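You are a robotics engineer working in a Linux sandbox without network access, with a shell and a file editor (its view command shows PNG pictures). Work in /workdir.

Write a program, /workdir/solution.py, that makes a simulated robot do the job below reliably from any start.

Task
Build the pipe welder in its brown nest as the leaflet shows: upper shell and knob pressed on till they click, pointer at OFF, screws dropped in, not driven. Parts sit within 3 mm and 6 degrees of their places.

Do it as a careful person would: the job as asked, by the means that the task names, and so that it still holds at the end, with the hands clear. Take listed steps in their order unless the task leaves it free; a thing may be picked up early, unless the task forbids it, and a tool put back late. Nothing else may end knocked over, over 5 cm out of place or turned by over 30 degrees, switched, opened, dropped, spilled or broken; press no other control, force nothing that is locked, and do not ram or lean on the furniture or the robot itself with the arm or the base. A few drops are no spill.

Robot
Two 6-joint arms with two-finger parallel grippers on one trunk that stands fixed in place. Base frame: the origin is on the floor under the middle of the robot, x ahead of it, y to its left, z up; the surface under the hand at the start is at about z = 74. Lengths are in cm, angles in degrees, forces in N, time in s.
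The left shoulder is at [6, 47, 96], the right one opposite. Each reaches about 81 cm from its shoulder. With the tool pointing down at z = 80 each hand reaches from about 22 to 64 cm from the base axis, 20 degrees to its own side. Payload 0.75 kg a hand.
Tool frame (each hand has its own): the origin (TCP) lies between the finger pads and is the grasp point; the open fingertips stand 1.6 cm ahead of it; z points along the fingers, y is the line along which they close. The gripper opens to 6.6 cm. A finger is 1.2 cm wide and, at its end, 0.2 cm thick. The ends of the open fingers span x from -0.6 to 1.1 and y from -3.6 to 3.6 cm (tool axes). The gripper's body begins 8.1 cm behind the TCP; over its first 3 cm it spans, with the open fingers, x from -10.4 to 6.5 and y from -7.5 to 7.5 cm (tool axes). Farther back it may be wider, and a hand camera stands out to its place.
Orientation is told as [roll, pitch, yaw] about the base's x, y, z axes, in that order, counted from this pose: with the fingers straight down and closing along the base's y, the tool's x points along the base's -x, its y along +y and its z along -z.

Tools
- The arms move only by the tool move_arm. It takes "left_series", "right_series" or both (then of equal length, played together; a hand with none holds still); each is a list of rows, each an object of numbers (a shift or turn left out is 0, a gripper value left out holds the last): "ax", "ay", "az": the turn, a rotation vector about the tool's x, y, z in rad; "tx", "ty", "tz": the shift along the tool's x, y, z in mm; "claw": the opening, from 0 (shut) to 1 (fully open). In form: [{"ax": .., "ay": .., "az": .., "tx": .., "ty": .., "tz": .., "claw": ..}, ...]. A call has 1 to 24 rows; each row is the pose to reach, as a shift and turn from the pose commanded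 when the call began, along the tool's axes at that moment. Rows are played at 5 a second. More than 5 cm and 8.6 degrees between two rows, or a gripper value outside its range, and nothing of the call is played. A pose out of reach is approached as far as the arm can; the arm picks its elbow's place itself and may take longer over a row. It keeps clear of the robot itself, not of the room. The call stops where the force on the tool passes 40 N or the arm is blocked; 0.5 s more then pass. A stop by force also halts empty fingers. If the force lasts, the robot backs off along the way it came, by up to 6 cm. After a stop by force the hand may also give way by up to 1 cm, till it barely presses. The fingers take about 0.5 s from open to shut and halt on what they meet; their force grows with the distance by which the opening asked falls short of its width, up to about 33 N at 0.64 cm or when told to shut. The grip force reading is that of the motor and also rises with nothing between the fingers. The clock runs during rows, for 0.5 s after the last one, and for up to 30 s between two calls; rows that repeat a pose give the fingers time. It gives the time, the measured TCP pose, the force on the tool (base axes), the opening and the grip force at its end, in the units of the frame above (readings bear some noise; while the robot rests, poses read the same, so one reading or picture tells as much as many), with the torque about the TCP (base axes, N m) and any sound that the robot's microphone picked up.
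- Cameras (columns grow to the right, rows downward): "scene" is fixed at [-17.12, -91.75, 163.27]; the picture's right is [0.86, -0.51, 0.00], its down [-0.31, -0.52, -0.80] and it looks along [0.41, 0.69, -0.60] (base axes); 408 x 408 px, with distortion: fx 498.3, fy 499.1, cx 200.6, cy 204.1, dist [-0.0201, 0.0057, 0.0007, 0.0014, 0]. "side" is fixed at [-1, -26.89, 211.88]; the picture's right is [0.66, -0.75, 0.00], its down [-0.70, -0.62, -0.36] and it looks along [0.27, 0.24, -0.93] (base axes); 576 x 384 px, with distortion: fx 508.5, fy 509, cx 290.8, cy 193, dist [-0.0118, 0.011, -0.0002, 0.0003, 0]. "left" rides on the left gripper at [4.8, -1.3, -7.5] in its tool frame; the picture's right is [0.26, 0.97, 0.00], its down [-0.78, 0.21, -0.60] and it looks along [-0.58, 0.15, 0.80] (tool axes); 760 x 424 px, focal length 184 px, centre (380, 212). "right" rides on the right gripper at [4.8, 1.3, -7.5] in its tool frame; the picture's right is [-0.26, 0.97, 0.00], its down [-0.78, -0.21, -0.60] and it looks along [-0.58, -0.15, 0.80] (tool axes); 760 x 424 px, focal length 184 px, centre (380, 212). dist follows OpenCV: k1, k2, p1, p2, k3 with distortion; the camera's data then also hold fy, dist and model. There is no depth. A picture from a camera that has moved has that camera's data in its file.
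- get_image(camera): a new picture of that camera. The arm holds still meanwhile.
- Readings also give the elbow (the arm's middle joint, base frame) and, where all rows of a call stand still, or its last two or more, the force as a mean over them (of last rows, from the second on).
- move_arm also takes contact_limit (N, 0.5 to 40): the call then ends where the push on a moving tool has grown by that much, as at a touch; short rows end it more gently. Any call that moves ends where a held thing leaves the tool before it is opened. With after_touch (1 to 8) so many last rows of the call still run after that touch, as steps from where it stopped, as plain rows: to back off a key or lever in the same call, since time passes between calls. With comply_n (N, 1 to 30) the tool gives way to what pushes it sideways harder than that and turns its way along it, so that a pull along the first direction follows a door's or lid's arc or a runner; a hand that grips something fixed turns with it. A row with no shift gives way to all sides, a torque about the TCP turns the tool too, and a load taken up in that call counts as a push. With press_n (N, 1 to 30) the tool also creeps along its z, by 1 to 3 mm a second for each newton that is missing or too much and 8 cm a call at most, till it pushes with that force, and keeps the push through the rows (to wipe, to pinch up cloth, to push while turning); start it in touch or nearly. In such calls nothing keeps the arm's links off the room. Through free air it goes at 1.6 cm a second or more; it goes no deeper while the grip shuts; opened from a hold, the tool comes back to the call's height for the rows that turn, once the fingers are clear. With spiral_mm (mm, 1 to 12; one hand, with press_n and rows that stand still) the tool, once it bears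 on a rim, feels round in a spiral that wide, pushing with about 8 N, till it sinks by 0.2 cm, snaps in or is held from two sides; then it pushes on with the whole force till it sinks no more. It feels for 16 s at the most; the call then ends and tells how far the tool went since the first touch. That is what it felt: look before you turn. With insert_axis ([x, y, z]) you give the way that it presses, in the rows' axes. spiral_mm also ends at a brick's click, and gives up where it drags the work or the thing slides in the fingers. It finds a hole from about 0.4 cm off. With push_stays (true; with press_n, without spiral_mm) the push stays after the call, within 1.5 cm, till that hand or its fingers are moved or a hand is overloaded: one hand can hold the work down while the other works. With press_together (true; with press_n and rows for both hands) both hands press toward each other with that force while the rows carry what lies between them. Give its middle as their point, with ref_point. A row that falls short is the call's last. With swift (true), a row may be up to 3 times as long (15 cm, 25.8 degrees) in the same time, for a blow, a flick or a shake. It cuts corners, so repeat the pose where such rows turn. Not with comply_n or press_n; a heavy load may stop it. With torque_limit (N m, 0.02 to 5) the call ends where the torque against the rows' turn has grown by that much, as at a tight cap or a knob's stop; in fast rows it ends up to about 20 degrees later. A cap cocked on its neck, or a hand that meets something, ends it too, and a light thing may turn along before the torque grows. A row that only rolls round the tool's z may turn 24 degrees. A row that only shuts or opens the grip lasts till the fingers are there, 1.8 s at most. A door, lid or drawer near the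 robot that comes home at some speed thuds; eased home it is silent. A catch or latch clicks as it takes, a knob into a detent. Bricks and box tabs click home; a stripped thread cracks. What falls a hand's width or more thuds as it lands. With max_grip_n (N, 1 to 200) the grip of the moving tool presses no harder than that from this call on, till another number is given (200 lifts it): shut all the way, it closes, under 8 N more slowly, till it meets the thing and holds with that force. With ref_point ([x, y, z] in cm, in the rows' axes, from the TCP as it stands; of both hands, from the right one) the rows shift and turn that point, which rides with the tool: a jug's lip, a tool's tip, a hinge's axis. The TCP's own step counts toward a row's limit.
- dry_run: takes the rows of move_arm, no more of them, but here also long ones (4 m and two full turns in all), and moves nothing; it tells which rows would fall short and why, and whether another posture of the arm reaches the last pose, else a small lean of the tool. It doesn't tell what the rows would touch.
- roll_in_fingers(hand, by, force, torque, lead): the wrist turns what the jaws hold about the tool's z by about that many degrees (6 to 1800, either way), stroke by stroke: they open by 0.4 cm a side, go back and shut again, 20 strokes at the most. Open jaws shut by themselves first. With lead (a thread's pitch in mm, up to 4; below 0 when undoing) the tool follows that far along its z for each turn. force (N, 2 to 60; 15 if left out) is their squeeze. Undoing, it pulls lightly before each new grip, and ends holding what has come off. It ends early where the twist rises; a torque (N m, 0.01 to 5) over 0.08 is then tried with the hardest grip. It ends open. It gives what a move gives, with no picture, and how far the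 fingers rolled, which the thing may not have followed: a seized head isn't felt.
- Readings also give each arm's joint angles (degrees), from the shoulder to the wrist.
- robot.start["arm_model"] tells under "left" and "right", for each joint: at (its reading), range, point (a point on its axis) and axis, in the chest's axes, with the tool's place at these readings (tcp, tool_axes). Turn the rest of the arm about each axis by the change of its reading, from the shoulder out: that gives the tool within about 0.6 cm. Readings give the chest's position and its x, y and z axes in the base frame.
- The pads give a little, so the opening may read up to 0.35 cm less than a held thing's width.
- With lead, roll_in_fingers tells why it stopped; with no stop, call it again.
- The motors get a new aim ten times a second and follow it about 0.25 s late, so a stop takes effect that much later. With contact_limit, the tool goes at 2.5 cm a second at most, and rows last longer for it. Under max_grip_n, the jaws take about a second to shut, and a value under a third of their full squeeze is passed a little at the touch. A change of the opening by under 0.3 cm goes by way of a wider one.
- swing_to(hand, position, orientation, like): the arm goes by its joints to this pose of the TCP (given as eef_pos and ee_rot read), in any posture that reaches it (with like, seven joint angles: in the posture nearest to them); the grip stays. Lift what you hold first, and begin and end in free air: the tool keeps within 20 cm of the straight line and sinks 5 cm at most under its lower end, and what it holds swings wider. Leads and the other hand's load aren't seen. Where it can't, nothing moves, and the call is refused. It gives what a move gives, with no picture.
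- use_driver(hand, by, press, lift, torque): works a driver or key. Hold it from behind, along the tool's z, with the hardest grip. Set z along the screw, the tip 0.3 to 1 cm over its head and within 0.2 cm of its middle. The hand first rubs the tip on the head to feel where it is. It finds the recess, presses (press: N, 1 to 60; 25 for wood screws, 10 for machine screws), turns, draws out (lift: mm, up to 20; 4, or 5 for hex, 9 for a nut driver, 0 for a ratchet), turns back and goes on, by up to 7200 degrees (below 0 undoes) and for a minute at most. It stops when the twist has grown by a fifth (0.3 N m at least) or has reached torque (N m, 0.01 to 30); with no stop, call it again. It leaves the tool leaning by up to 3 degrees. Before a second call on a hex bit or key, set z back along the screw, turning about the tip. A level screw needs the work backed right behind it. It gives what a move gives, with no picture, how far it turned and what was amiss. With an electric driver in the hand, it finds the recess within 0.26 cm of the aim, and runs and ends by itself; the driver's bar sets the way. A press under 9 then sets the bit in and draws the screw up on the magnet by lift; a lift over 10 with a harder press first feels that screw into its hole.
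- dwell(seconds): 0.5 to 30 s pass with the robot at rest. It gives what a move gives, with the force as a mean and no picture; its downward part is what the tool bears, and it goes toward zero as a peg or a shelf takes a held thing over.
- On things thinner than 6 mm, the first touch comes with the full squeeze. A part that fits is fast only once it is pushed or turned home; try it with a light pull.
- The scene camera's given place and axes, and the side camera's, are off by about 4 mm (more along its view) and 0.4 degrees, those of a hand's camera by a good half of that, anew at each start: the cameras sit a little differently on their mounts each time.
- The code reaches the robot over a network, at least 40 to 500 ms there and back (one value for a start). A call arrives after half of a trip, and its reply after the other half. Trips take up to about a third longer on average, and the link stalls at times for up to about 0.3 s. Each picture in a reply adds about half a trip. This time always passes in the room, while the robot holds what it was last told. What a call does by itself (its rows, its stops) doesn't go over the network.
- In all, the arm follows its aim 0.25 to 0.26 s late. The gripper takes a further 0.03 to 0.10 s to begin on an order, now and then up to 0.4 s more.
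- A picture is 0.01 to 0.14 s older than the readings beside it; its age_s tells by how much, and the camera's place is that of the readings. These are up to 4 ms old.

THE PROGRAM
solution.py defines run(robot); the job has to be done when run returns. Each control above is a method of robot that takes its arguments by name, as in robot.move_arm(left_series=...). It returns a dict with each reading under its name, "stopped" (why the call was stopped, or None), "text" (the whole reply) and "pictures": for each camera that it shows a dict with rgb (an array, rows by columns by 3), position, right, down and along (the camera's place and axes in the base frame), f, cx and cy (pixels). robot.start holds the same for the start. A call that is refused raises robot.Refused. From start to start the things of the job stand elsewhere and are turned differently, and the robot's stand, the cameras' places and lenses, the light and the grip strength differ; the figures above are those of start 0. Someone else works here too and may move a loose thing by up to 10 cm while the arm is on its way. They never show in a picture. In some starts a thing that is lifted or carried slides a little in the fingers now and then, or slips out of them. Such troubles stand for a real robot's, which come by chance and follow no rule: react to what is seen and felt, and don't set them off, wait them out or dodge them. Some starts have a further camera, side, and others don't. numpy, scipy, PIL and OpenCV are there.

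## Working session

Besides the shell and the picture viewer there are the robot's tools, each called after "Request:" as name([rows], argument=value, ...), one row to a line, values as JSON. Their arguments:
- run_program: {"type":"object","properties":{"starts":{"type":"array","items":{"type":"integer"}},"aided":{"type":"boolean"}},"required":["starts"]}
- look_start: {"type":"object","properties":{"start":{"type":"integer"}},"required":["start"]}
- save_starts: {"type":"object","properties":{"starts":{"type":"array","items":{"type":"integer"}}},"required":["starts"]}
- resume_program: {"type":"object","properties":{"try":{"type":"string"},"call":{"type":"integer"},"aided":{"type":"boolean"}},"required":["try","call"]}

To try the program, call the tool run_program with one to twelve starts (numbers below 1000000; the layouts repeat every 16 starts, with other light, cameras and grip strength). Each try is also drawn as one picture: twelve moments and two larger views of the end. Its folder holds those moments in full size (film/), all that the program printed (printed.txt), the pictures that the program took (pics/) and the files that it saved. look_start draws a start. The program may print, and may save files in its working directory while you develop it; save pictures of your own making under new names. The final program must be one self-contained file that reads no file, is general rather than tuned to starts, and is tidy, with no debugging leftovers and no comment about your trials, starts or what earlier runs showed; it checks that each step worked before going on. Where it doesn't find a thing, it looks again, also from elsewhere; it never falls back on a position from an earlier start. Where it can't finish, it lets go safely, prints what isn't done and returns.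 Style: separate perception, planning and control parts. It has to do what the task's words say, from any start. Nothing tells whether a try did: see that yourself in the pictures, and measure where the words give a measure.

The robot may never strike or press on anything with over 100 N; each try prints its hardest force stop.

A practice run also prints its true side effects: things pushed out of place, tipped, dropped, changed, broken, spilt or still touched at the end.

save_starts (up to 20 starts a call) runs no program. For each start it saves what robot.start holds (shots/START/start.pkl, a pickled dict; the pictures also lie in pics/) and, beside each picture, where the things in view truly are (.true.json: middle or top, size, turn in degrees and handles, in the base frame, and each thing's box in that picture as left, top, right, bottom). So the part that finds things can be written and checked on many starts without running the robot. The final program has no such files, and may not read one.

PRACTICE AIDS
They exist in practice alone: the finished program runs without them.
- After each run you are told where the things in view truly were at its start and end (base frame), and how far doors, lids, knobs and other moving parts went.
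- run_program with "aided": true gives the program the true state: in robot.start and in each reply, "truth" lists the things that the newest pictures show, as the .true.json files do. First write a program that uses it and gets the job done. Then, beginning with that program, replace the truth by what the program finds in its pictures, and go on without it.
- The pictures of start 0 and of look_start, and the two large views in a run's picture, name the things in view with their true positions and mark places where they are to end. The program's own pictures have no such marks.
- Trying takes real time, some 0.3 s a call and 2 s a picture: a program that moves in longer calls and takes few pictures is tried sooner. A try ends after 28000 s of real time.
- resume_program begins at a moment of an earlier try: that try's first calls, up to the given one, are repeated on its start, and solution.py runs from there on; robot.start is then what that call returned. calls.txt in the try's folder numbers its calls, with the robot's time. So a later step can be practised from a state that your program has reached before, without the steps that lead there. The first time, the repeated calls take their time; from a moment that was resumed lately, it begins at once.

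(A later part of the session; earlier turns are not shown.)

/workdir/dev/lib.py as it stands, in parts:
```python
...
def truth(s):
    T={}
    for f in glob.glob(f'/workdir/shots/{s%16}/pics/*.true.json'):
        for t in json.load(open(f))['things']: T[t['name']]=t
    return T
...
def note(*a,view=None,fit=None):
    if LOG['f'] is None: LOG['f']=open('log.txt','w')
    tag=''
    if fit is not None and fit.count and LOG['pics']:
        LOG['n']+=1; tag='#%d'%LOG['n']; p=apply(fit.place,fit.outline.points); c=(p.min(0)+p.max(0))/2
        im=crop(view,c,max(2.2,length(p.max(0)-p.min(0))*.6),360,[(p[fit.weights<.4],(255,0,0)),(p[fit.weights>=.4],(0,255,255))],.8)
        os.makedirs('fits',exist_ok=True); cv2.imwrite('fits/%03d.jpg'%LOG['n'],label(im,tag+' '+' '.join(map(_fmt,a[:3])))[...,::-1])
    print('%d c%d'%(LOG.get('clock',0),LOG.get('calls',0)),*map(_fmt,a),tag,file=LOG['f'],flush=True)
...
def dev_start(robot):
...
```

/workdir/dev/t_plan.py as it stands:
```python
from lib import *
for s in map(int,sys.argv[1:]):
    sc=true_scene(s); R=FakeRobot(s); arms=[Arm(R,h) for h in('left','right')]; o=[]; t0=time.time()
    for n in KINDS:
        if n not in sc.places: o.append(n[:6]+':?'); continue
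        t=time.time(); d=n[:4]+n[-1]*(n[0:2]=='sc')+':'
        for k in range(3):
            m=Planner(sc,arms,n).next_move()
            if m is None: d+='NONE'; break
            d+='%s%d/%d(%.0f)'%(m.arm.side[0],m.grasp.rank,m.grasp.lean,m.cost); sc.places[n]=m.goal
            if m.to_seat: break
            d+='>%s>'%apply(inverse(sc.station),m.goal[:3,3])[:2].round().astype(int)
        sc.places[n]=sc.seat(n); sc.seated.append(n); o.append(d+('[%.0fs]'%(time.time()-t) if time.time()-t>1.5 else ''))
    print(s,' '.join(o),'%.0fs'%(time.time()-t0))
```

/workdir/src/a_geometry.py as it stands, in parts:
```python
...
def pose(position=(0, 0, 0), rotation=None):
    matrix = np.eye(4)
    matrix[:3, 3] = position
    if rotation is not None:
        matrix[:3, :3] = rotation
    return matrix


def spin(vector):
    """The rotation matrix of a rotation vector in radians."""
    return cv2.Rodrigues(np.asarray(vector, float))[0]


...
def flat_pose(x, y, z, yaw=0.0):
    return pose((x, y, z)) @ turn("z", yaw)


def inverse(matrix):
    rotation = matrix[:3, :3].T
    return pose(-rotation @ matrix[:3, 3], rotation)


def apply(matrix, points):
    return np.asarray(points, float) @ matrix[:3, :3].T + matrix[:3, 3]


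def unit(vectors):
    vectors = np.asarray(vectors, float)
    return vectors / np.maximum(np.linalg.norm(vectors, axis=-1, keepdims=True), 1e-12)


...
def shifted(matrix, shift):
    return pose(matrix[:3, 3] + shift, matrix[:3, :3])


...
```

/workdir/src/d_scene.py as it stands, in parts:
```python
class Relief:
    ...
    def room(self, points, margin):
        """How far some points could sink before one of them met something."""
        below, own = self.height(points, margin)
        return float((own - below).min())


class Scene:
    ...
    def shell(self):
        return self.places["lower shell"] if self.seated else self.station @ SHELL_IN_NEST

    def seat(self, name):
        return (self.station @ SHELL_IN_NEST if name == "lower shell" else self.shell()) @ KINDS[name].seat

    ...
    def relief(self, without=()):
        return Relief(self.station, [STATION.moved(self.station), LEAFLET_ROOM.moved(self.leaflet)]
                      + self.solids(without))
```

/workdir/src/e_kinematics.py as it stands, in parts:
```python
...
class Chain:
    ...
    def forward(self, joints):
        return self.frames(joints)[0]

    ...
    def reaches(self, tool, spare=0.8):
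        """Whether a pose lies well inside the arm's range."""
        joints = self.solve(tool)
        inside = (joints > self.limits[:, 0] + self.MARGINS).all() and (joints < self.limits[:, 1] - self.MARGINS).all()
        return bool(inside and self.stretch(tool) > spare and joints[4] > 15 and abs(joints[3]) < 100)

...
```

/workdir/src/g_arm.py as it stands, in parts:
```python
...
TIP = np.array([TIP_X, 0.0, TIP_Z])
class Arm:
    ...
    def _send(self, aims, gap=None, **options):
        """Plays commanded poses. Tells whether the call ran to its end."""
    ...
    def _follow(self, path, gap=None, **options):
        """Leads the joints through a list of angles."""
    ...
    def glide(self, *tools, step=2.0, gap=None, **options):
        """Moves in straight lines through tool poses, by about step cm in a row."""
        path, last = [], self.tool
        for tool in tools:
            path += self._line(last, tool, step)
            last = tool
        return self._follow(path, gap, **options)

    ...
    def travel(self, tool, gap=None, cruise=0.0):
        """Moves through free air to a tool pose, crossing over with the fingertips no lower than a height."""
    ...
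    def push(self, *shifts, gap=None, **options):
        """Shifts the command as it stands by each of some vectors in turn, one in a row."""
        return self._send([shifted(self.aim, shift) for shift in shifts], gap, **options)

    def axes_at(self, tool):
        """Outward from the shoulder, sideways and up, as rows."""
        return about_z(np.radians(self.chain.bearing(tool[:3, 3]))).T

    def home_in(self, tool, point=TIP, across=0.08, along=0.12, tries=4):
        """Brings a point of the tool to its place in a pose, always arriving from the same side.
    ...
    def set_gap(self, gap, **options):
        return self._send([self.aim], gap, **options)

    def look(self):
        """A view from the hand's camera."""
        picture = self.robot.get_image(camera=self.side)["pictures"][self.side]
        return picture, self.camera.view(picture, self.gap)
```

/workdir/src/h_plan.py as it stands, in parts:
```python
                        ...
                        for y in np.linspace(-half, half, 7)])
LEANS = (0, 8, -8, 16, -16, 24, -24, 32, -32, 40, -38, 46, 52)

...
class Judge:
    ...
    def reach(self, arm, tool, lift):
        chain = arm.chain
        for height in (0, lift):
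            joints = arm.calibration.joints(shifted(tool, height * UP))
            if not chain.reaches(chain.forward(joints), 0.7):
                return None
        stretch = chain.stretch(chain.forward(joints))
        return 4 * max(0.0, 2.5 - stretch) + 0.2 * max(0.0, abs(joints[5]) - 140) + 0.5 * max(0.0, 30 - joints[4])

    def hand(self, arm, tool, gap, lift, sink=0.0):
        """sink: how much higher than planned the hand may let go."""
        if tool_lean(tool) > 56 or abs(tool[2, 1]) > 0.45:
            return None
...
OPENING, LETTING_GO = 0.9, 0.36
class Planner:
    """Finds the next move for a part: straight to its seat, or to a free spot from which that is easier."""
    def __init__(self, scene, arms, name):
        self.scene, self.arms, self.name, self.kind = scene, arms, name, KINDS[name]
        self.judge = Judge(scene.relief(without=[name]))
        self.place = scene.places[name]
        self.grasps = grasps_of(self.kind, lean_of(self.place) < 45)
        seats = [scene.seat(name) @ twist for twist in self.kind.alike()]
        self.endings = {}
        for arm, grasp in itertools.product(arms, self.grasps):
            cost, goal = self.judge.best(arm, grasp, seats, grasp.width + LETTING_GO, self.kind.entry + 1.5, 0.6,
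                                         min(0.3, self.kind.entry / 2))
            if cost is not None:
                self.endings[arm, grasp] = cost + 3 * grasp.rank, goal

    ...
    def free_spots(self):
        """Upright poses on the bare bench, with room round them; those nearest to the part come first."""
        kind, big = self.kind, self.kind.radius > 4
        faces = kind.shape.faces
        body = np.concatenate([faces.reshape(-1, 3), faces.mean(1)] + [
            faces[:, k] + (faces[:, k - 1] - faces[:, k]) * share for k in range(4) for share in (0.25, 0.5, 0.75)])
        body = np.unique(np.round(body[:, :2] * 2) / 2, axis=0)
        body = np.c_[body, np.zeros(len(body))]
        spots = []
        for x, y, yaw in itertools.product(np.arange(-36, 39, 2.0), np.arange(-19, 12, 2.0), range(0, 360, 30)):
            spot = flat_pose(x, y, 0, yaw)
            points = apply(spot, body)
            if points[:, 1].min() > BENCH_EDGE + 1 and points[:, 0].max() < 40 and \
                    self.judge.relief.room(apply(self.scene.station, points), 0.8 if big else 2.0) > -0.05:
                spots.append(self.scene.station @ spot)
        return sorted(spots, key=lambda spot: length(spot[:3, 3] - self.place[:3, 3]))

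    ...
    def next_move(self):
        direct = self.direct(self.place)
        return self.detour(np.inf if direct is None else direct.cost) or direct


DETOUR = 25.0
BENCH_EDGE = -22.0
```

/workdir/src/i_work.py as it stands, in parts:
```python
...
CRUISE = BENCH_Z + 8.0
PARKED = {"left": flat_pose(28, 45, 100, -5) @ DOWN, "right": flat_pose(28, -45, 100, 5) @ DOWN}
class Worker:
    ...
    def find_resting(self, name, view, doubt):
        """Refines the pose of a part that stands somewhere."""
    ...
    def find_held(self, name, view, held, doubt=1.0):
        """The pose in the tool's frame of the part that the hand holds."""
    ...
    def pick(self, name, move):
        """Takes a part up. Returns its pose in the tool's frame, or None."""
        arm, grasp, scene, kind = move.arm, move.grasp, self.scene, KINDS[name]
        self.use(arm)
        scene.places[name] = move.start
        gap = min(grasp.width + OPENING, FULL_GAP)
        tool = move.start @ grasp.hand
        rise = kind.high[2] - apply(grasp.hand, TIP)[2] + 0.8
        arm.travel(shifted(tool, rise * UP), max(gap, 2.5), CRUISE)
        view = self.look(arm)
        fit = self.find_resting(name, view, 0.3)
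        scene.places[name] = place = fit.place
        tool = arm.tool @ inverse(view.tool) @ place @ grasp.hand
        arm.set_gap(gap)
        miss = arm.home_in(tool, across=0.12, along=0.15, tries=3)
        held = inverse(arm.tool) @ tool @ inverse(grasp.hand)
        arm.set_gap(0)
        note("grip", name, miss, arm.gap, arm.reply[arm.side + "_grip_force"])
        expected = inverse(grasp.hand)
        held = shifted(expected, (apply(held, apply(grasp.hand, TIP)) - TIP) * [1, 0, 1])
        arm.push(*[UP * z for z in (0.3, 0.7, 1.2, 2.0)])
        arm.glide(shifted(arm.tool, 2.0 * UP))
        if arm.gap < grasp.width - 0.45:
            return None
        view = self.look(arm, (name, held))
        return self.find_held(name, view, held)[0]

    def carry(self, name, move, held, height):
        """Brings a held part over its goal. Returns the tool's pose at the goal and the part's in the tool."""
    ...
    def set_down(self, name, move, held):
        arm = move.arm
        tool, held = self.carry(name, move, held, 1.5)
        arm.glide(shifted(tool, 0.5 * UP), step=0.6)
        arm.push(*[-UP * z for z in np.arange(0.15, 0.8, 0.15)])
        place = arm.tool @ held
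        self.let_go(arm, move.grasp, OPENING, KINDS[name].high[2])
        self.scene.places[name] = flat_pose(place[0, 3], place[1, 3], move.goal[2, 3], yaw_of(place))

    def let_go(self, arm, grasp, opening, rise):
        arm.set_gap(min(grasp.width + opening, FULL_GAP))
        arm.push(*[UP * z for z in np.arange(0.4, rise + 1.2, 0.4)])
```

```bash
cd /workdir
python - <<'E'
p='src/h_plan.py'; s=open(p).read()
s=s.replace('''LEANS = (0,''','''BODY_GUARD = np.array([(9.1, 0, -9), (-6, 0, -9)] + [(x, side * y, -9) for side in (-1, 1)
                                                     for x, y in ((0, 10.7), (7, 7.5), (-4.5, 7.5))])
STAND_EDGE = 15.2
LEANS = (0,''')
s=s.replace('''        chain = arm.chain
        for height in (0, lift):
            joints = arm.calibration.joints(shifted(tool, height * UP))
            if not chain.reaches(chain.forward(joints), 0.7):
                return None
        stretch = chain.stretch(chain.forward(joints))
        return 4 * max(0.0, 2.5 - stretch) + 0.2 * max(0.0, abs(joints[5]) - 140) + 0.5 * max(0.0, 30 - joints[4])
''','''        chain = arm.chain
        if chain.stretch(tool) < -1:
            return None
        for height in (lift, 0):
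            joints = arm.calibration.joints(shifted(tool, height * UP))
            read = chain.forward(joints)
            if not chain.reaches(read, 0.7) or apply(read, BODY_GUARD)[:, 0].min() < STAND_EDGE:
                return None
        return (2 * max(0.0, 2.5 - chain.stretch(read)) + 1.5 * max(0.0, joints[1] - 65)
                + 0.2 * max(0.0, abs(joints[5]) - 140) + 0.5 * max(0.0, 30 - joints[4]))
''')
s=s.replace('''self.kind.entry + 1.5, 0.6,''','''self.kind.entry + 1.5, 0.35,''')
old=s[s.index('        spots = []\n'):s.index('        return sorted(spots')]
new='''        core = kind.middle * [1, 1, 0] + 0.6 * (body - kind.middle * [1, 1, 0])
        spots = []
        for x, y in itertools.product(np.arange(-36, 39, 2.0), np.arange(-15, 12, 2.0)):
            level = float(self.judge.relief.height(apply(self.scene.station, [[x, y, 0]]), 0.0)[0][0])
            for yaw in range(0, 360, 30) if level < 1.1 else ():
                spot = flat_pose(x, y, level, yaw)
                points = apply(spot, body)
                spot = self.scene.station @ spot
                if points[:, 1].min() > BENCH_EDGE + 1 and points[:, 0].max() < 40 and \\
                        self.judge.relief.room(apply(spot, body), 0.8 if big else 1.8) > -0.1 and \\
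                        self.judge.relief.height(apply(spot, core if big else 2 * body), 0.0)[0].min() > level - 0.1:
                    spots.append(spot)
'''
s=s.replace(old,new).replace('BENCH_EDGE = -22.0','BENCH_EDGE = -19.0').replace('DETOUR = 25.0','DETOUR = 20.0')
open(p,'w').write(s)

p='src/g_arm.py'; s=open(p).read()
s=s.replace('''    def axes_at(self''','''    def sweep(self, *shifts):
        """Swings the fingertips sideways by the wrist alone: to each of some offsets in turn, one in a row."""
        wrist = apply(self.aim, [0, 0, -self.chain.hand])
        lever = apply(self.aim, TIP) - wrist
        return self._send([pose(wrist + UP * (lever[:2] @ shift[:2]) / lever[2] * 0,
                                spin(np.cross(UP, shift) / lever[2])) @ pose(-wrist) @ self.aim for shift in shifts])

    def rise(self, height, gap=None):
        """Lifts the hand straight up, gently at first."""
        start = self.tool
        lifts = [lift for lift in (0.15, 0.35, 0.6, 1.0, 1.6, 2.4, 3.5, 5.0, 7.0) if lift < height] + [height]
        return self._follow([self.calibration.joints(shifted(start, lift * UP)) for lift in lifts], gap)

    def sink(self, depth, step=0.12):
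        """Lowers the command of a hand that last moved down."""
        count = int(abs(depth) / step) + 1
        return self.push(*[-UP * depth * (k + 1) / count for k in range(count)])

    def axes_at(self''')
s=s.replace("pose(wrist + UP * (lever[:2] @ shift[:2]) / lever[2] * 0,\n                                spin(np.cross(UP, shift) / lever[2])) @ pose(-wrist) @ self.aim for shift in shifts])","pose(wrist, spin(np.cross(UP, shift) / lever[2])) @ pose(-wrist) @ self.aim\n                           for shift in shifts])")
open(p,'w').write(s)
p='src/i_work.py'; s=open(p).read()
s=s.replace('''        arm.push(*[UP * z for z in (0.3, 0.7, 1.2, 2.0)])
        arm.glide(shifted(arm.tool, 2.0 * UP))
''','''        arm.rise(3.5)
''')
s=s.replace('''        arm.push(*[-UP * z for z in np.arange(0.15, 0.8, 0.15)])
''','''        arm.sink(arm.tool[2, 3] - tool[2, 3] + 0.15)
''')
s=s.replace('''        arm.push(*[UP * z for z in np.arange(0.4, rise + 1.2, 0.4)])
''','''        arm.rise(rise + 1.0)
''')
open(p,'w').write(s)
E
cat > solution.py <<'E'
import sys; sys.path.insert(0,'/workdir/dev')
from lib import *
def run(robot):
    s,R,w=dev_start(robot); sc=w.scene
    for n in list(KINDS)[:11]:
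        k=KINDS[n]
        for t in range(3):
            m=Planner(sc,w.arms,n).next_move()
            if m is None: break
            a=m.arm; note('PLAN',n,a.side,m.grasp.rank,m.grasp.lean,m.to_seat)
            held=w.pick(n,m)
            if held is None or m.to_seat: break
            w.set_down(n,m,held)
        if m is None or held is None: note('LOST',n); continue
        tool,held=w.carry(n,m,held,k.entry+1.5); foot=held[:3,3]; B=sc.station[:3,:3].T
        left=lambda: (apply(a.tool,foot)-apply(tool,foot))
        st=lambda: '(%.1f %.1f %.1f F%.0f)'%(*(10*B@(left()-k.entry*UP)),a.force[2])
        isin=lambda: left()[2]<k.entry-.2
        trials=1 if n=='lower shell' else 4
        for t in range(12):
            miss=a.home_in(shifted(tool,(k.entry+.2)*UP),foot,across=.07,tries=3); o=[st()]
            a.sink(left()[2]-k.entry+.25); o+=['push',st()]
            if not isin() and a.force[2]<5: a.sink(.15); o+=[st()]
            if not isin():
                d=unit(-left()*[1,1,0]); a.sweep(*[d*x for x in (.2,.35,.35,0,0)]); o+=['sweep',st()]
            if not isin():
                e=np.cross(UP,d); c=-left()*[1,1,0]; a.sweep(*[c+e*x+d*y for y,x in zip(np.linspace(-.2,.2,10),[.3,.3,-.3,-.3]*3)],c*0,c*0); o+=['raster',st()]
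            ok=isin(); note('TRY',n,'IN' if ok else 'no',*o)
            if ok and t>=trials-1: break
            a.rise(k.entry+.7-left()[2])
            if t%2==1:
                v=w.look(a,(n,held)); h2,_=w.find_held(n,v,held,.5); tool=tool@held@inverse(h2); held=h2; foot=held[:3,3]
        a.sink(left()[2]+.1,.2); note('down',left(),a.force)
        if left()[2]>.1: a.sink(.2); note('down',left(),a.force)
        v=w.look(a,(n,held)); w.find_held(n,v,held)
        w.let_go(a,m.grasp,LETTING_GO if m.grasp.width>.7 else .6,k.high[2]-apply(m.grasp.hand,TIP)[2]); note('up',left(),a.gap)
        sc.places[n]=m.goal; sc.seated.append(n); a.set_gap(min(6.6,m.grasp.width+2))
        v=w.look(a); f=w.find_resting(n,v,.15); t=R.truth.get(n); note('TRUTH',n,t and (apply(inverse(sc.shell()),t['centre']),t['yaw'],t['tilt'],t['foot_top_z']),k.seat[:3,3])
        if n=='lower shell': sc.places[n]=f.place
    a.travel(PARKED[a.side],cruise=CRUISE)
E
cd dev; python t_plan.py 0 4 8 9 11 14
```

```text
0 lowe:l0/-32(19) red :r0/8(4) gree:r0/8(7) lamp:r0/-8(7) mica:r0/16(11) dial:r1/0(8) shaf:r0/0(0) term:r0/8(5) blue:r0/0(11) rock:r0/0(2) main:r1/-24(22) heat:l0/0(2) uppe:r0/0(1) poin:r0/0(2) scre1:l0/16(13) scre2:l0/24(14) scre3:l0/32(18) scre4:r0/32(18) scre5:r0/24(14) 5s
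4 lowe:l0/0(27)>[-4 -3]>r1/0(4)[2s] red :r0/0(0) gree:r0/0(0) lamp:r0/0(1) mica:r0/0(2) dial:r1/0(5) shaf:r0/0(0) term:r0/0(1) blue:r0/-16(20) rock:r0/40(42)>[28 11]>r0/0(1) main:r0/0(3) heat:l0/16(9) uppe:r0/0(1) poin:r0/0(0) scre1:l0/32(18) scre2:l0/32(19) scre3:r0/32(19) scre4:r0/24(14) scre5:r0/16(9) 8s
8 lowe:l0/0(24)>[-12  -3]>r0/0(2) red :r0/0(0) gree:r0/0(0) lamp:r0/0(4) mica:r0/0(0) dial:r1/0(5) shaf:r0/0(0) term:r0/0(3) blue:r0/0(11) rock:r0/0(1) main:r0/0(1) heat:l0/32(19) uppe:r0/0(4) poin:r0/0(1) scre1:r0/16(9) scre2:r0/8(5) scre3:r0/0(1) scre4:r0/0(0) scre5:r0/0(0) 6s
9 lowe:l1/0(27)>[-12  -3]>r0/0(2)[2s] red :r0/0(0) gree:r0/0(0) lamp:r0/0(1) mica:r0/0(1) dial:r2/0(8) shaf:r0/0(0) term:r0/0(3) blue:r0/0(11) rock:r0/0(2) main:r0/0(2) heat:l0/8(5) uppe:r0/0(7) poin:r0/0(3) scre1:r0/16(9) scre2:r0/0(4) scre3:r0/0(1) scre4:r0/0(0) scre5:r0/0(0) 8s
11 lowe:l0/0(24)>[-12  -3]>r0/0(2)[2s] red :r0/0(0) gree:r0/0(0) lamp:r0/0(0) mica:r0/0(1) dial:r1/0(5) shaf:r0/0(0) term:r1/0(4) blue:r0/0(11) rock:r0/0(1) main:r0/0(2) heat:l0/-16(11) uppe:r0/0(3) poin:r0/0(1) scre1:r0/24(14) scre2:r0/16(9) scre3:r0/8(6) scre4:r0/0(2) scre5:r0/0(0) 7s
14 lowe:l1/-24(20) red :r0/0(0) gree:r0/0(0) lamp:r0/0(2) mica:r0/0(1) dial:r1/0(4) shaf:r0/0(0) term:r0/-8(6) blue:r0/0(12) rock:r0/0(1) main:r1/0(5) heat:l0/0(2) uppe:r0/0(2) poin:r0/0(2) scre1:l0/24(13) scre2:l0/24(13) scre3:r0/16(11) scre4:r0/8(7) scre5:r0/8(5) 6s
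```

Request:
run_program(starts=[4,8,9,14], aided=true)

```text
start 4: the program ran to its end; ended at 955 s after 583 calls; force stops 0; side effects: none; picture: runs/018_start4/film.png
truly, at the start (base frame, cm): lower shell middle [34.2, 28.7, 74.9], turned -173.0 degrees; heater unit middle [54.2, 30.2, 76.1], turned -12.0 degrees; lamp keeper middle [32.3, -11.8, 74.6], turned 73.0 degrees; shaft bush middle [52.3, -36.7, 75.2], turned -106.0 degrees; dial thermostat middle [54.1, -29.6, 76.7], turned 165.0 degrees; terminal block middle [54.1, -21.4, 75.0], turned -92.0 degrees; blue capacitor middle [66.3, -30.9, 75.0], turned -29.0 degrees; rocker switch middle [75.3, -32.5, 74.8], turned -171.0 degrees; mains inlet middle [43.3, -31.0, 74.8], turned 84.0 degrees; mica shield middle [58.4, -38.0, 76.0], turned -90.0 degrees; upper shell middle [34.1, -30.9, 74.9], turned -89.0 degrees; pointer knob middle [41.1, -42.7, 74.8], turned -174.0 degrees
truly, at the end (base frame, cm): lower shell middle [44.2, -11.3, 75.9], turned -91.0 degrees; heater unit middle [54.2, 30.2, 76.1], turned -12.0 degrees; shaft bush middle [41.4, -6.4, 77.5], turned -75.0 degrees; dial thermostat middle [41.9, -6.4, 77.5], turned -91.0 degrees; terminal block middle [46.9, -10.7, 76.4], turned -90.0 degrees; blue capacitor middle [46.8, -12.6, 76.4], turned 90.0 degrees; rocker switch middle [48.4, -14.8, 77.0], turned 0.0 degrees; mains inlet middle [46.6, -17.9, 77.0], turned -90.0 degrees; mica shield middle [47.0, -5.4, 76.8], turned 89.0 degrees; upper shell middle [34.1, -30.9, 74.9], turned -89.0 degrees; pointer knob middle [41.1, -42.7, 74.8], turned -174.0 degrees; black test lead middle [38.7, -57.6, 74.2]; black test plug middle [52.1, -55.0,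 74.6], turned -90.0 degrees; green test lead middle [38.7, -68.4, 74.2]; black test plug middle [52.1, -60.2, 74.6], turned -90.0 degrees; green test plug middle [52.1, -65.8, 74.6], turned -90.0 degrees

start 8: the program ran to its end; ended at 799 s after 506 calls; force stops 0; side effects: none; picture: runs/018_start8/film.png
truly, at the start (base frame, cm): lower shell middle [30.8, 32.6, 74.9], turned 174.0 degrees; heater unit middle [36.4, 15.2, 75.9], turned 8.0 degrees; green indicator middle [42.7, -36.6, 76.2], turned -90.0 degrees; red indicator middle [42.7, -41.2, 76.2], turned -90.0 degrees; lamp keeper middle [25.5, -29.7, 74.6], turned -149.0 degrees; shaft bush middle [63.3, -46.6, 74.6], turned -110.0 degrees; dial thermostat middle [38.3, -51.1, 76.4], turned 112.0 degrees; terminal block middle [61.8, -31.3, 75.0], turned 74.0 degrees; blue capacitor middle [52.2, -26.8, 75.0], turned 19.0 degrees; rocker switch middle [57.4, -36.9, 75.1], turned -45.0 degrees; mains inlet middle [25.4, -20.0, 74.8], turned 70.0 degrees; mica shield middle [53.4, -48.0, 76.0], turned -90.0 degrees; upper shell middle [29.2, -43.3, 74.9], turned -89.0 degrees; pointer knob middle [47.4, -52.7, 75.4], turned -164.0 degrees; leaflet middle [69.6, -5.0, 87.3], turned -80.0 degrees; black test plug middle [47.1, -65.0, 74.6], turned -90.0 degrees
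truly, at the end (base frame, cm): lower shell middle [39.2, -21.2, 75.9], turned -90.0 degrees; heater unit middle [36.4, 15.2, 75.9], turned 8.0 degrees; green indicator middle [42.7, -17.3, 76.5], turned -95.0 degrees; red indicator middle [41.3, -17.2, 76.5], turned -76.0 degrees; lamp keeper middle [42.0, -17.2, 76.5], turned 86.0 degrees; shaft bush middle [36.3, -16.2, 77.5], turned -62.0 degrees; dial thermostat middle [36.9, -16.2, 77.5], turned -90.0 degrees; terminal block middle [41.9, -20.6, 76.4], turned -90.0 degrees; blue capacitor middle [41.9, -22.4, 76.4], turned 90.0 degrees; rocker switch middle [43.4, -24.6, 77.0], turned 0.0 degrees; mains inlet middle [41.7, -27.7, 77.0], turned -90.0 degrees; mica shield middle [42.0, -15.3, 76.8], turned -90.0 degrees; shell screw middle [52.7, -13.0, 75.7], turned -90.0 degrees; shell screw middle [52.7, -16.5, 75.7], turned -90.0 degrees; upper shell middle [29.2, -43.3, 74.9], turned -89.0 degrees; pointer knob middle [47.4, -52.7, 75.4], turned -164.0 degrees

start 9: the program ran to its end; ended at 883 s after 440 calls; force stops 0; side effects: none; picture: runs/018_start9/film.png
truly, at the start (base frame, cm): lower shell middle [25.8, 23.3, 74.9], turned 98.0 degrees; heater unit middle [44.0, 20.0, 75.8], turned 6.0 degrees; green indicator middle [37.7, -31.6, 76.2], turned -90.0 degrees; red indicator middle [37.7, -36.2, 76.2], turned -90.0 degrees; lamp keeper middle [57.3, -37.2, 74.6], turned -140.0 degrees; shaft bush middle [53.4, -47.0, 74.6], turned 39.0 degrees; dial thermostat middle [22.2, -26.3, 76.1], turned 34.0 degrees; terminal block middle [33.5, -44.1, 75.0], turned -177.0 degrees; blue capacitor middle [45.4, -39.0, 75.6], turned 99.0 degrees; rocker switch middle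 [41.0, -33.5, 75.4], turned 146.0 degrees; mains inlet middle [44.4, -22.4, 74.8], turned 168.0 degrees; mica shield middle [48.4, -43.0, 76.0], turned -90.0 degrees; shell screw middle [47.7, -1.0, 75.7], turned -90.0 degrees; shell screw middle [47.7, -4.5, 75.7], turned -90.0 degrees; upper shell middle [23.4, -40.3, 74.9], turned -101.0 degrees; pointer knob middle [34.8, -49.0, 75.1], turned -22.0 degrees
truly, at the end (base frame, cm): lower shell middle [34.2, -16.2, 75.9], turned -91.0 degrees; heater unit middle [44.0, 20.0, 75.8], turned 6.0 degrees; lamp keeper middle [37.0, -12.4, 76.5], turned -91.0 degrees; shaft bush middle [31.4, -11.3, 77.5], turned 105.0 degrees; dial thermostat middle [31.9, -11.3, 77.5], turned -91.0 degrees; terminal block middle [36.9, -15.7, 76.5], turned 89.0 degrees; blue capacitor middle [36.9, -17.5, 76.4], turned 89.0 degrees; rocker switch middle [38.4, -19.6, 77.0], turned -1.0 degrees; mains inlet middle [36.6, -22.8, 77.0], turned -91.0 degrees; mica shield middle [37.0, -10.4, 76.8], turned -91.0 degrees; shell screw middle [47.7, -1.0, 75.7], turned -90.0 degrees; shell screw middle [47.7, -4.5, 75.7], turned -90.0 degrees; upper shell middle [23.4, -40.3, 74.9], turned -101.0 degrees; pointer knob middle [34.8, -49.0, 75.1], turned -22.0 degrees; black test lead middle [28.7, -62.6, 74.2]; black test plug middle [42.1, -60.0, 74.6], turned -90.0 degrees

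start 14: the program ran to its end; ended at 937 s after 555 calls; force stops 0; side effects: none; picture: runs/018_start14/film.png
truly, at the start (base frame, cm): lower shell middle [32.1, 30.4, 74.9], turned -65.0 degrees; heater unit middle [48.0, 28.2, 76.2], turned -69.0 degrees; green indicator middle [42.7, -26.6, 76.2], turned -90.0 degrees; lamp keeper middle [23.0, -15.8, 74.6], turned -85.0 degrees; shaft bush middle [39.7, -29.6, 75.2], turned -84.0 degrees; dial thermostat middle [44.2, -45.5, 76.1], turned -66.0 degrees; terminal block middle [56.1, -21.3, 75.0], turned 73.0 degrees; blue capacitor middle [52.7, -16.9, 75.0], turned -31.0 degrees; rocker switch middle [28.5, -14.2, 74.8], turned 149.0 degrees; mains inlet middle [22.5, -21.1, 74.8], turned 10.0 degrees; mica shield middle [53.4, -38.0, 76.0], turned -90.0 degrees; upper shell middle [30.2, -35.2, 74.9], turned -88.0 degrees; pointer knob middle [52.7, -42.1, 75.4], turned -23.0 degrees; leaflet middle [71.1, 0.3, 87.3], turned -97.0 degrees
truly, at the end (base frame, cm): lower shell middle [39.2, -11.1, 75.9], turned -89.0 degrees; heater unit middle [48.0, 28.2, 76.2], turned -69.0 degrees; green indicator middle [42.6, -7.3, 76.5], turned -112.0 degrees; red indicator middle [41.3, -7.2, 76.5], turned -84.0 degrees; lamp keeper middle [41.9, -7.2, 76.5], turned 87.0 degrees; shaft bush middle [43.1, -0.5, 75.7], turned 69.0 degrees; dial thermostat middle [36.8, -6.8, 77.7], turned -89.0 degrees; terminal block middle [41.9, -10.5, 76.4], turned -90.0 degrees; blue capacitor middle [41.9, -12.4, 76.4], turned -89.0 degrees; rocker switch middle [43.5, -14.5, 77.0], turned 0.0 degrees; mains inlet middle [41.8, -17.7, 77.0], turned -91.0 degrees; mica shield middle [41.9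, -5.3, 76.8], turned -90.0 degrees; upper shell middle [30.2, -35.2, 74.9], turned -88.0 degrees; pointer knob middle [52.7, -42.1, 75.4], turned -23.0 degrees; black test lead middle [33.7, -57.6, 74.2]; black test plug middle [47.1, -55.0, 74.6], turned -90.0 degrees
```

```bash
cd /workdir; for s in 4 9; do echo == $s; grep -E "TRY|TRUTH|LOST|STOP|PLAN" runs/018_start$s/log.txt | cut -d' ' -f3- | cut -c1-200; done
```

```text
== 4
PLAN lower shell left 0 0 False 
PLAN lower shell right 1 0 True 
TRY lower shell IN (-1.5 1.3 2.4 F1) push (0.3 -0.3 -2.1 F2) 
TRUTH lower shell (array([-0.045,  0.   ,  0.9  ]), -90.0, 0, [75.0, 76.9]) [0.00 0.00 0.00] 
PLAN red indicator right 0 0 True 
TRY red indicator IN (1.3 -0.3 3.8 F2) push (-0.1 -0.4 -3.5 F3) 
TRY red indicator IN (2.1 -0.9 0.4 F2) push (1.6 -0.4 -0.3 F4) (1.2 -0.2 -0.7 F5) sweep (0.3 -0.5 -5.7 F-1) 
TRY red indicator IN (0.7 -0.7 1.1 F2) push (0.5 -0.8 -3.1 F2) 
TRY red indicator IN (-0.2 1.3 4.8 F3) push (0.1 1.1 -0.2 F8) sweep (-0.4 1.4 -0.2 F9) raster (1.0 -1.1 -6.8 F2) 
TRUTH red indicator (array([-3.985,  2.155,  1.422]), -60.0, 0, [75.1, 78.0]) [-3.92 2.15 0.25] 
PLAN green indicator right 0 0 True 
TRY green indicator IN (0.9 -1.1 2.8 F2) push (0.7 -0.8 -2.5 F3) 
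TRY green indicator IN (1.3 -0.5 0.4 F2) push (-0.6 -0.1 0.0 F2) (-0.9 0.0 -0.5 F2) sweep (0.7 -1.4 -2.8 F2) 
TRY green indicator IN (1.3 -1.1 0.8 F2) push (0.8 -0.7 -1.6 F4) (0.6 -0.9 -3.4 F2) 
TRY green indicator IN (0.5 -0.5 1.7 F2) push (0.1 -0.5 -1.6 F4) (0.0 -0.4 -1.9 F6) sweep (0.1 -1.1 -8.0 F5) 
TRUTH green indicator (array([-3.961,  3.508,  1.412]), -101.0, 0, [75.1, 78.0]) [-3.92 3.48 0.25] 
PLAN lamp keeper right 0 0 True 
TRY lamp keeper IN (0.0 -0.9 3.2 F2) push (0.7 -1.2 -4.1 F3) 
TRY lamp keeper IN (1.6 -0.2 -0.1 F2) push (0.2 0.2 -1.1 F2) (0.0 0.3 -2.8 F2) 
TRY lamp keeper IN (0.3 1.4 2.0 F2) push (1.2 0.1 -5.1 F2) 
TRY lamp keeper IN (0.4 -0.1 1.0 F2) push (-0.0 0.1 -2.2 F1) 
TRUTH lamp keeper (array([-3.915,  2.676,  1.51 ]), 89.0, 4, [75.9, 77.2]) [-3.92 2.81 0.98] 
PLAN mica shield right 0 0 True 
TRY mica shield no (-0.0 0.2 3.0 F2) push (-0.3 0.4 -1.1 F5) sweep (0.3 -0.3 -1.2 F10) raster (-0.3 0.6 -1.3 F9) 
TRY mica shield no (-0.2 1.2 4.7 F2) push (-1.4 0.2 -1.3 F4) (-1.6 0.4 -1.3 F8) sweep (-0.8 0.1 -1.3 F6) raster (-1.8 1.1 -1.1 F5) 
TRY mica shield no (-0.3 1.3 2.2 F2) push (-0.7 0.9 -0.5 F3) (-0.9 1.1 -1.3 F7) sweep (0.1 -0.0 -1.2 F6) raster (-1.1 1.4 -1.2 F9) 
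TRY mica shield no (-0.6 -0.8 4.2 F3) push (-0.9 -0.2 -1.2 F6) sweep (-0.9 -0.1 -1.3 F10) raster (-1.4 0.7 -1.2 F9) 
TRY mica shield no (-0.9 0.4 3.1 F2) push (-1.2 0.4 -1.3 F7) sweep (-0.7 0.0 -1.2 F5) raster (-1.9 1.4 -1.3 F5) 
TRY mica shield no (0.0 -0.8 0.2 F2) push (0.3 -1.1 -1.0 F2) (-0.5 -0.4 -1.0 F5) sweep (-0.6 -0.1 -1.1 F4) raster (-1.3 2.0 -1.6 F6) 
TRY mica shield no (-0.3 0.1 1.0 F2) push (0.1 -0.1 -1.3 F6) sweep (-1.7 1.0 -1.1 F5) raster (0.2 -1.2 -1.6 F7) 
TRY mica shield no (-0.0 -0.9 3.4 F1) push (-0.8 -0.4 -1.3 F6) sweep (-1.3 0.2 -1.5 F8) raster (-1.0 -0.4 -1.3 F3) 
TRY mica shield no (-0.1 0.9 4.9 F2) push (0.3 0.5 -1.3 F5) sweep (-0.3 1.0 -1.3 F8) raster (-0.9 -0.1 -1.4 F5) 
TRY mica shield no (-0.6 -0.6 2.2 F2) push (-0.2 -1.0 -1.4 F5) sweep (-1.5 0.3 -1.3 F4) raster (-0.7 -0.0 -1.4 F5) 
TRY mica shield no (0.3 0.2 1.5 F1) push (-0.8 -0.5 -1.4 F2) (-0.9 -0.5 -1.5 F8) sweep (-0.6 -0.5 -1.4 F5) raster (-1.3 -0.3 -1.6 F8) 
TRY mica shield IN (0.3 -1.1 1.1 F3) push (0.6 -1.1 -1.5 F5) sweep (0.1 -0.1 -1.6 F4) raster (0.9 -0.4 -2.3 F2) 
TRUTH mica shield (array([-6.003,  2.858,  1.893]), 91.0, 6, [75.4, 78.5]) [-5.98 2.81 0.25] 
PLAN dial thermostat right 1 0 True 
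TRY dial thermostat IN (1.4 0.3 -0.4 F0) push (1.8 0.0 -0.8 F3) (1.2 0.5 -0.9 F4) sweep (-0.7 0.8 -1.6 F7) raster (0.4 -0.8 -2.5 F2) 
TRY dial thermostat IN (0.5 -1.5 2.0 F2) push (-0.3 -1.3 -1.0 F6) sweep (-0.1 -0.1 -1.3 F6) raster (-0.1 -0.2 -5.0 F0) 
TRY dial thermostat IN (-0.6 1.4 4.9 F2) push (0.0 1.0 -1.7 F6) sweep (0.7 0.3 -5.1 F1) 
TRY dial thermostat IN (0.9 -0.2 1.4 F2) push (1.4 -1.1 -0.9 F5) sweep (0.6 0.1 -1.5 F5) raster (-0.3 -0.1 -2.1 F5) 
TRUTH dial thermostat (array([-4.975, -1.908,  2.705]), -88.0, 14, [75.4, 80.2]) [-4.96 -2.27 0.25] 
PLAN shaft bush right 0 0 True 
TRY shaft bush IN (0.5 -1.4 0.4 F1) push (-0.3 -1.9 -1.9 F6) sweep (-1.2 -4.2 -2.9 F8) 
TRY shaft bush IN (-1.5 -0.9 1.9 F2) push (-1.9 -0.4 0.6 F10) sweep (-1.3 -0.8 -3.1 F2) 
TRY shaft bush IN (0.5 0.5 3.7 F2) push (0.7 -0.2 -5.2 F2) 
TRY shaft bush IN (-0.4 -1.4 0.4 F1) push (0.0 -1.7 -2.0 F1) (0.1 -1.6 -3.8 F2) 
TRUTH shaft bush (array([-4.947, -2.793,  2.407]), -68.0, 0, [76.9, 78.1]) [-4.96 -2.77 1.70] 
PLAN terminal block right 0 0 True 
TRY terminal block no (0.0 -0.5 1.5 F2) push (0.3 -0.4 -1.2 F4) (0.0 -0.2 -1.3 F8) sweep (-1.1 1.3 -1.3 F8) raster (-0.3 -0.0 -1.2 F8) 
TRY terminal block IN (-0.4 0.7 3.8 F2) push (-0.3 0.3 -0.8 F1) (-0.5 0.5 -1.1 F7) sweep (-0.6 0.1 -1.5 F8) raster (0.6 -0.2 -5.0 F2) 
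TRY terminal block no (0.1 -0.6 1.3 F2) push (-0.4 -0.1 -0.9 F2) (-0.4 -0.1 -1.1 F5) sweep (-0.8 0.3 -1.2 F8) raster (-1.2 0.1 -1.3 F8) 
TRY terminal block no (-0.7 0.3 2.0 F2) push (-0.0 -0.3 -1.1 F6) sweep (-0.2 -0.2 -1.1 F5) raster (-0.8 -0.5 -1.8 F4) 
TRY terminal block IN (-0.5 1.5 1.4 F1) push (-0.7 1.7 -1.0 F4) (-0.7 1.7 -1.1 F9) sweep (0.1 -0.1 -3.7 F2) 
TRUTH terminal block (array([-0.631,  2.716,  1.329]), -89.0, 0, [75.4, 77.4]) [-0.64 2.70 0.25] 
PLAN blue capacitor right 0 24 True 
TRY blue capacitor IN (0.3 -1.2 0.8 F2) push (-0.0 -0.3 -1.3 F2) (-1.0 0.4 -2.1 F2) 
TRY blue capacitor IN (-0.5 0.0 0.9 F1) push (0.1 -0.5 -0.7 F5) sweep (-0.2 -0.8 -4.6 F1) 
TRY blue capacitor IN (0.6 -0.4 0.8 F2) push (-0.3 0.5 -0.6 F2) (-0.6 0.9 -0.6 F4) sweep (-0.9 -0.3 -3.7 F2) 
TRY blue capacitor no (0.6 1.2 3.2 F2) push (-1.0 1.9 -0.7 F4) (-1.6 2.2 -0.8 F5) sweep (-1.8 1.4 -0.7 F6) raster (-3.2 1.7 -0.8 F4) 
TRY blue capacitor no (-1.6 0.3 4.1 F2) push (-2.4 1.5 -0.7 F4) (-2.9 1.6 -0.7 F6) sweep (-3.2 2.3 -0.6 F7) raster (-3.9 0.9 -0.5 F7) 
TRY blue capacitor IN (0.2 0.2 1.1 F3) push (-0.2 0.7 -0.6 F4) (-0.6 1.0 -0.6 F5) sweep (-1.0 0.6 -3.8 F2) 
TRUTH blue capacitor (array([1.117, 2.722, 1.342]), 89.0, 0, [75.4, 77.4]) [1.20 2.70 0.25] 
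PLAN rocker switch right 0 46 False 
PLAN rocker switch right 0 0 True 
TRY rocker switch IN (0.0 0.4 2.4 F2) push (-0.3 0.7 -1.0 F4) (-0.4 0.8 -1.2 F9) sweep (-0.1 0.1 -5.8 F1) 
TRY rocker switch IN (1.0 -0.9 0.8 F2) push (0.7 -0.5 -1.8 F2) (1.0 -0.6 -3.3 F2) 
TRY rocker switch IN (0.6 -0.2 2.6 F3) push (0.5 -0.6 -2.4 F2) 
TRY rocker switch IN (0.6 1.1 2.5 F2) push (1.2 -0.8 -3.1 F2) 
TRUTH rocker switch (array([3.5  , 4.254, 1.962]), 1.0, 0, [76.2, 77.7]) [3.35 4.20 1.20] 
PLAN mains inlet right 0 0 True 
TRY mains inlet no (0.1 2.2 4.7 F2) push (-0.5 2.7 -1.1 F7) sweep (-0.6 2.6 -1.1 F8) raster (-0.3 2.6 -1.2 F9) 
TRY mains inlet IN (1.2 -1.1 0.3 F3) push (0.8 -0.9 -0.9 F2) (0.5 -0.5 -1.2 F6) sweep (0.3 -1.1 -5.0 F0) 
TRY mains inlet IN (0.3 0.2 2.0 F2) push (0.1 0.4 -1.4 F5) sweep (0.4 -0.9 -3.3 F2) 
TRY mains inlet IN (0.2 -0.4 2.6 F2) push (-0.3 0.1 -3.7 F2) 
TRUTH mains inlet (array([6.518, 2.47 , 1.995]), -90.0, 0, [76.2, 77.7]) [6.51 2.48 1.20] 
== 9
PLAN lower shell left 1 0 False 
PLAN lower shell right 0 0 True 
TRY lower shell IN (-0.2 0.4 2.4 F1) push (-0.6 0.8 -2.6 F1) 
TRUTH lower shell (array([-0.045,  0.   ,  0.9  ]), -90.0, 0, [75.0, 76.9]) [0.00 0.00 0.00] 
PLAN red indicator right 0 0 True 
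TRY red indicator IN (0.4 0.3 1.5 F3) push (-0.2 0.3 -2.3 F2) 
TRY red indicator IN (-0.4 0.7 3.6 F2) push (0.1 0.2 -4.0 F3) 
TRY red indicator IN (0.1 -0.4 1.2 F3) push (-0.1 -0.2 -2.2 F2) 
TRY red indicator IN (-0.1 0.7 2.2 F1) push (-0.7 1.1 -2.0 F2) 
TRUTH red indicator (array([-3.92 ,  2.162,  1.436]), -60.0, 0, [75.1, 78.0]) [-3.92 2.15 0.25] 
PLAN green indicator right 0 0 True 
TRY green indicator IN (1.0 -1.1 1.5 F2) push (0.3 -0.4 -1.6 F2) (-0.0 -0.3 -2.8 F4) 
TRY green indicator IN (0.4 -0.2 2.0 F2) push (-0.1 0.2 -1.8 F3) (-0.0 0.3 -3.4 F3) 
TRY green indicator IN (0.5 -0.2 1.3 F2) push (-0.0 0.7 -1.3 F2) (0.5 -0.1 -3.5 F2) 
TRY green indicator IN (0.1 0.0 2.8 F2) push (-0.8 0.7 -1.2 F2) (-0.7 0.6 -1.6 F5) sweep (0.5 0.0 -4.5 F2) 
TRUTH green indicator (array([-3.937,  3.535,  1.422]), -105.0, 0, [75.1, 78.0]) [-3.92 3.48 0.25] 
PLAN lamp keeper right 0 0 True 
TRY lamp keeper IN (0.1 0.1 2.0 F2) push (0.7 -0.2 -2.0 F2) 
TRY lamp keeper IN (-0.2 0.4 2.4 F2) push (0.5 -0.0 -2.7 F2) 
TRY lamp keeper IN (0.3 -0.4 1.4 F1) push (0.5 -0.6 -1.6 F2) (0.4 -0.8 -3.4 F2) 
TRY lamp keeper IN (-0.4 0.7 2.0 F2) push (-0.1 0.4 -2.1 F3) 
TRUTH lamp keeper (array([-3.937,  2.828,  1.425]), -90.0, 0, [75.9, 77.1]) [-3.92 2.81 0.98] 
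PLAN mica shield right 0 0 True 
TRY mica shield no (0.1 -0.2 2.2 F2) push (0.7 -0.8 -1.6 F6) sweep (-1.3 0.9 -1.5 F6) raster (0.4 -1.4 -2.0 F6) 
TRY mica shield no (-0.1 -0.5 1.5 F2) push (-0.2 -0.2 -1.6 F4) (-0.4 -0.1 -1.7 F11) sweep (0.9 -0.5 -2.0 F9) raster (-0.9 0.9 -1.8 F6) 
TRY mica shield IN (0.4 -0.7 1.6 F1) push (0.4 -0.5 -1.5 F5) sweep (-0.5 0.2 -1.8 F6) raster (0.2 -0.3 -2.1 F8) 
TRY mica shield no (-0.5 0.1 2.7 F1) push (-0.3 -0.2 -1.7 F4) (-0.4 -0.1 -1.8 F7) sweep (-1.0 0.5 -1.9 F10) raster (-0.6 0.1 -1.9 F9) 
TRY mica shield IN (0.2 -0.7 1.6 F1) push (0.2 -0.9 -1.7 F3) (0.2 -0.8 -1.7 F6) sweep (-1.0 0.9 -1.7 F5) raster (0.5 0.2 -2.2 F6) 
TRUTH mica shield (array([-6.031,  2.835,  1.827]), -90.0, 5, [75.4, 78.5]) [-5.98 2.81 0.25] 
PLAN dial thermostat right 2 0 True 
TRY dial thermostat IN (0.6 -0.2 2.7 F2) push (0.3 0.0 -1.2 F5) sweep (-0.8 -0.4 -4.0 F2) 
TRY dial thermostat IN (0.0 -0.7 2.1 F1) push (-0.3 -0.2 -0.8 F7) sweep (0.0 -0.5 -3.1 F1) 
TRY dial thermostat IN (-0.6 0.8 2.9 F2) push (-1.3 1.1 -0.5 F6) sweep (0.7 -0.8 -3.8 F3) 
TRY dial thermostat IN (-0.2 -0.4 1.8 F2) push (-0.2 -0.5 -2.0 F3) (-0.1 -0.5 -3.9 F1) 
TRUTH dial thermostat (array([-4.918, -2.209,  2.44 ]), -89.0, 0, [75.4, 79.6]) [-4.96 -2.27 0.25] 
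PLAN shaft bush right 0 0 True 
TRY shaft bush IN (-0.5 0.2 2.2 F2) push (-0.3 -0.0 -2.1 F3) 
TRY shaft bush IN (-0.3 0.4 2.3 F2) push (-0.1 0.7 -2.2 F3) 
TRY shaft bush IN (-0.0 0.2 2.0 F2) push (0.1 0.2 -1.7 F2) (0.0 0.2 -3.4 F2) 
TRY shaft bush IN (-0.3 -0.1 2.7 F2) push (-0.0 -0.3 -2.5 F3) 
TRUTH shaft bush (array([-4.869, -2.805,  2.433]), 105.0, 0, [76.9, 78.1]) [-4.96 -2.77 1.70] 
PLAN terminal block right 0 0 True 
TRY terminal block IN (0.3 -0.2 2.2 F2) push (-0.1 -0.1 -1.9 F2) (-0.0 0.3 -2.5 F3) 
TRY terminal block IN (1.0 -0.9 1.0 F3) push (0.8 -0.9 -2.4 F3) 
TRY terminal block IN (1.2 -0.5 1.0 F2) push (0.4 -0.0 -1.3 F2) (0.3 0.2 -2.5 F4) 
TRY terminal block IN (0.1 0.2 2.7 F2) push (-1.2 1.2 -1.7 F2) (-0.8 1.3 -2.4 F4) 
TRUTH terminal block (array([-0.378,  2.764,  1.834]), 93.0, 29, [75.4, 78.4]) [-0.64 2.70 0.25] 
PLAN blue capacitor right 0 0 True 
TRY blue capacitor IN (0.5 -0.0 1.2 F2) push (-0.4 0.6 -0.6 F4) (-0.5 0.8 -0.7 F8) sweep (-0.5 -0.1 -3.2 F1) 
TRY blue capacitor IN (0.2 -0.1 1.9 F3) push (-0.3 0.9 -0.7 F7) sweep (-0.1 -0.0 -2.9 F1) 
TRY blue capacitor IN (0.5 0.3 1.5 F1) push (-0.1 0.6 -0.5 F5) sweep (-0.1 0.3 -0.6 F7) raster (0.8 -0.4 -2.3 F2) 
TRY blue capacitor IN (0.0 -0.0 1.7 F2) push (-0.9 0.7 -0.6 F6) sweep (-0.1 0.2 -2.1 F2) 
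TRUTH blue capacitor (array([1.186, 2.665, 1.336]), 90.0, 0, [75.4, 77.4]) [1.20 2.70 0.25] 
PLAN rocker switch right 0 0 True 
TRY rocker switch IN (0.2 0.1 2.1 F2) push (-0.5 1.0 -1.9 F2) (-0.3 0.6 -3.8 F2) 
TRY rocker switch no (0.7 0.3 2.1 F3) push (-0.5 1.1 -0.8 F6) sweep (-0.5 1.0 -0.9 F8) raster (-0.4 0.5 -0.9 F8) 
TRY rocker switch no (-0.1 0.5 1.8 F2) push (-0.7 0.9 -0.8 F6) sweep (0.2 -0.1 -0.8 F6) raster (-0.8 0.0 -0.9 F7) 
TRY rocker switch IN (1.7 -0.6 1.6 F2) push (1.0 -0.0 -1.1 F2) (1.1 -0.1 -3.7 F2) 
TRUTH rocker switch (array([3.433, 4.258, 1.96 ]), -1.0, 0, [76.2, 77.7]) [3.35 4.20 1.20] 
PLAN mains inlet right 0 0 True 
TRY mains inlet IN (-0.8 1.0 2.8 F3) push (-1.1 0.9 -1.0 F6) sweep (-0.1 0.4 -2.7 F2) 
TRY mains inlet IN (0.4 1.0 2.0 F3) push (-0.3 1.3 -1.1 F5) sweep (0.5 -0.4 -2.9 F2) 
TRY mains inlet IN (0.2 -0.5 1.7 F2) push (-0.0 -0.4 -1.0 F5) sweep (-1.1 0.5 -2.3 F1) 
TRY mains inlet IN (-0.4 0.4 2.2 F2) push (-0.4 0.4 -2.5 F2) 
TRUTH mains inlet (array([6.443, 2.494, 1.982]), -91.0, 0, [76.2, 77.7]) [6.51 2.48 1.20] 
```

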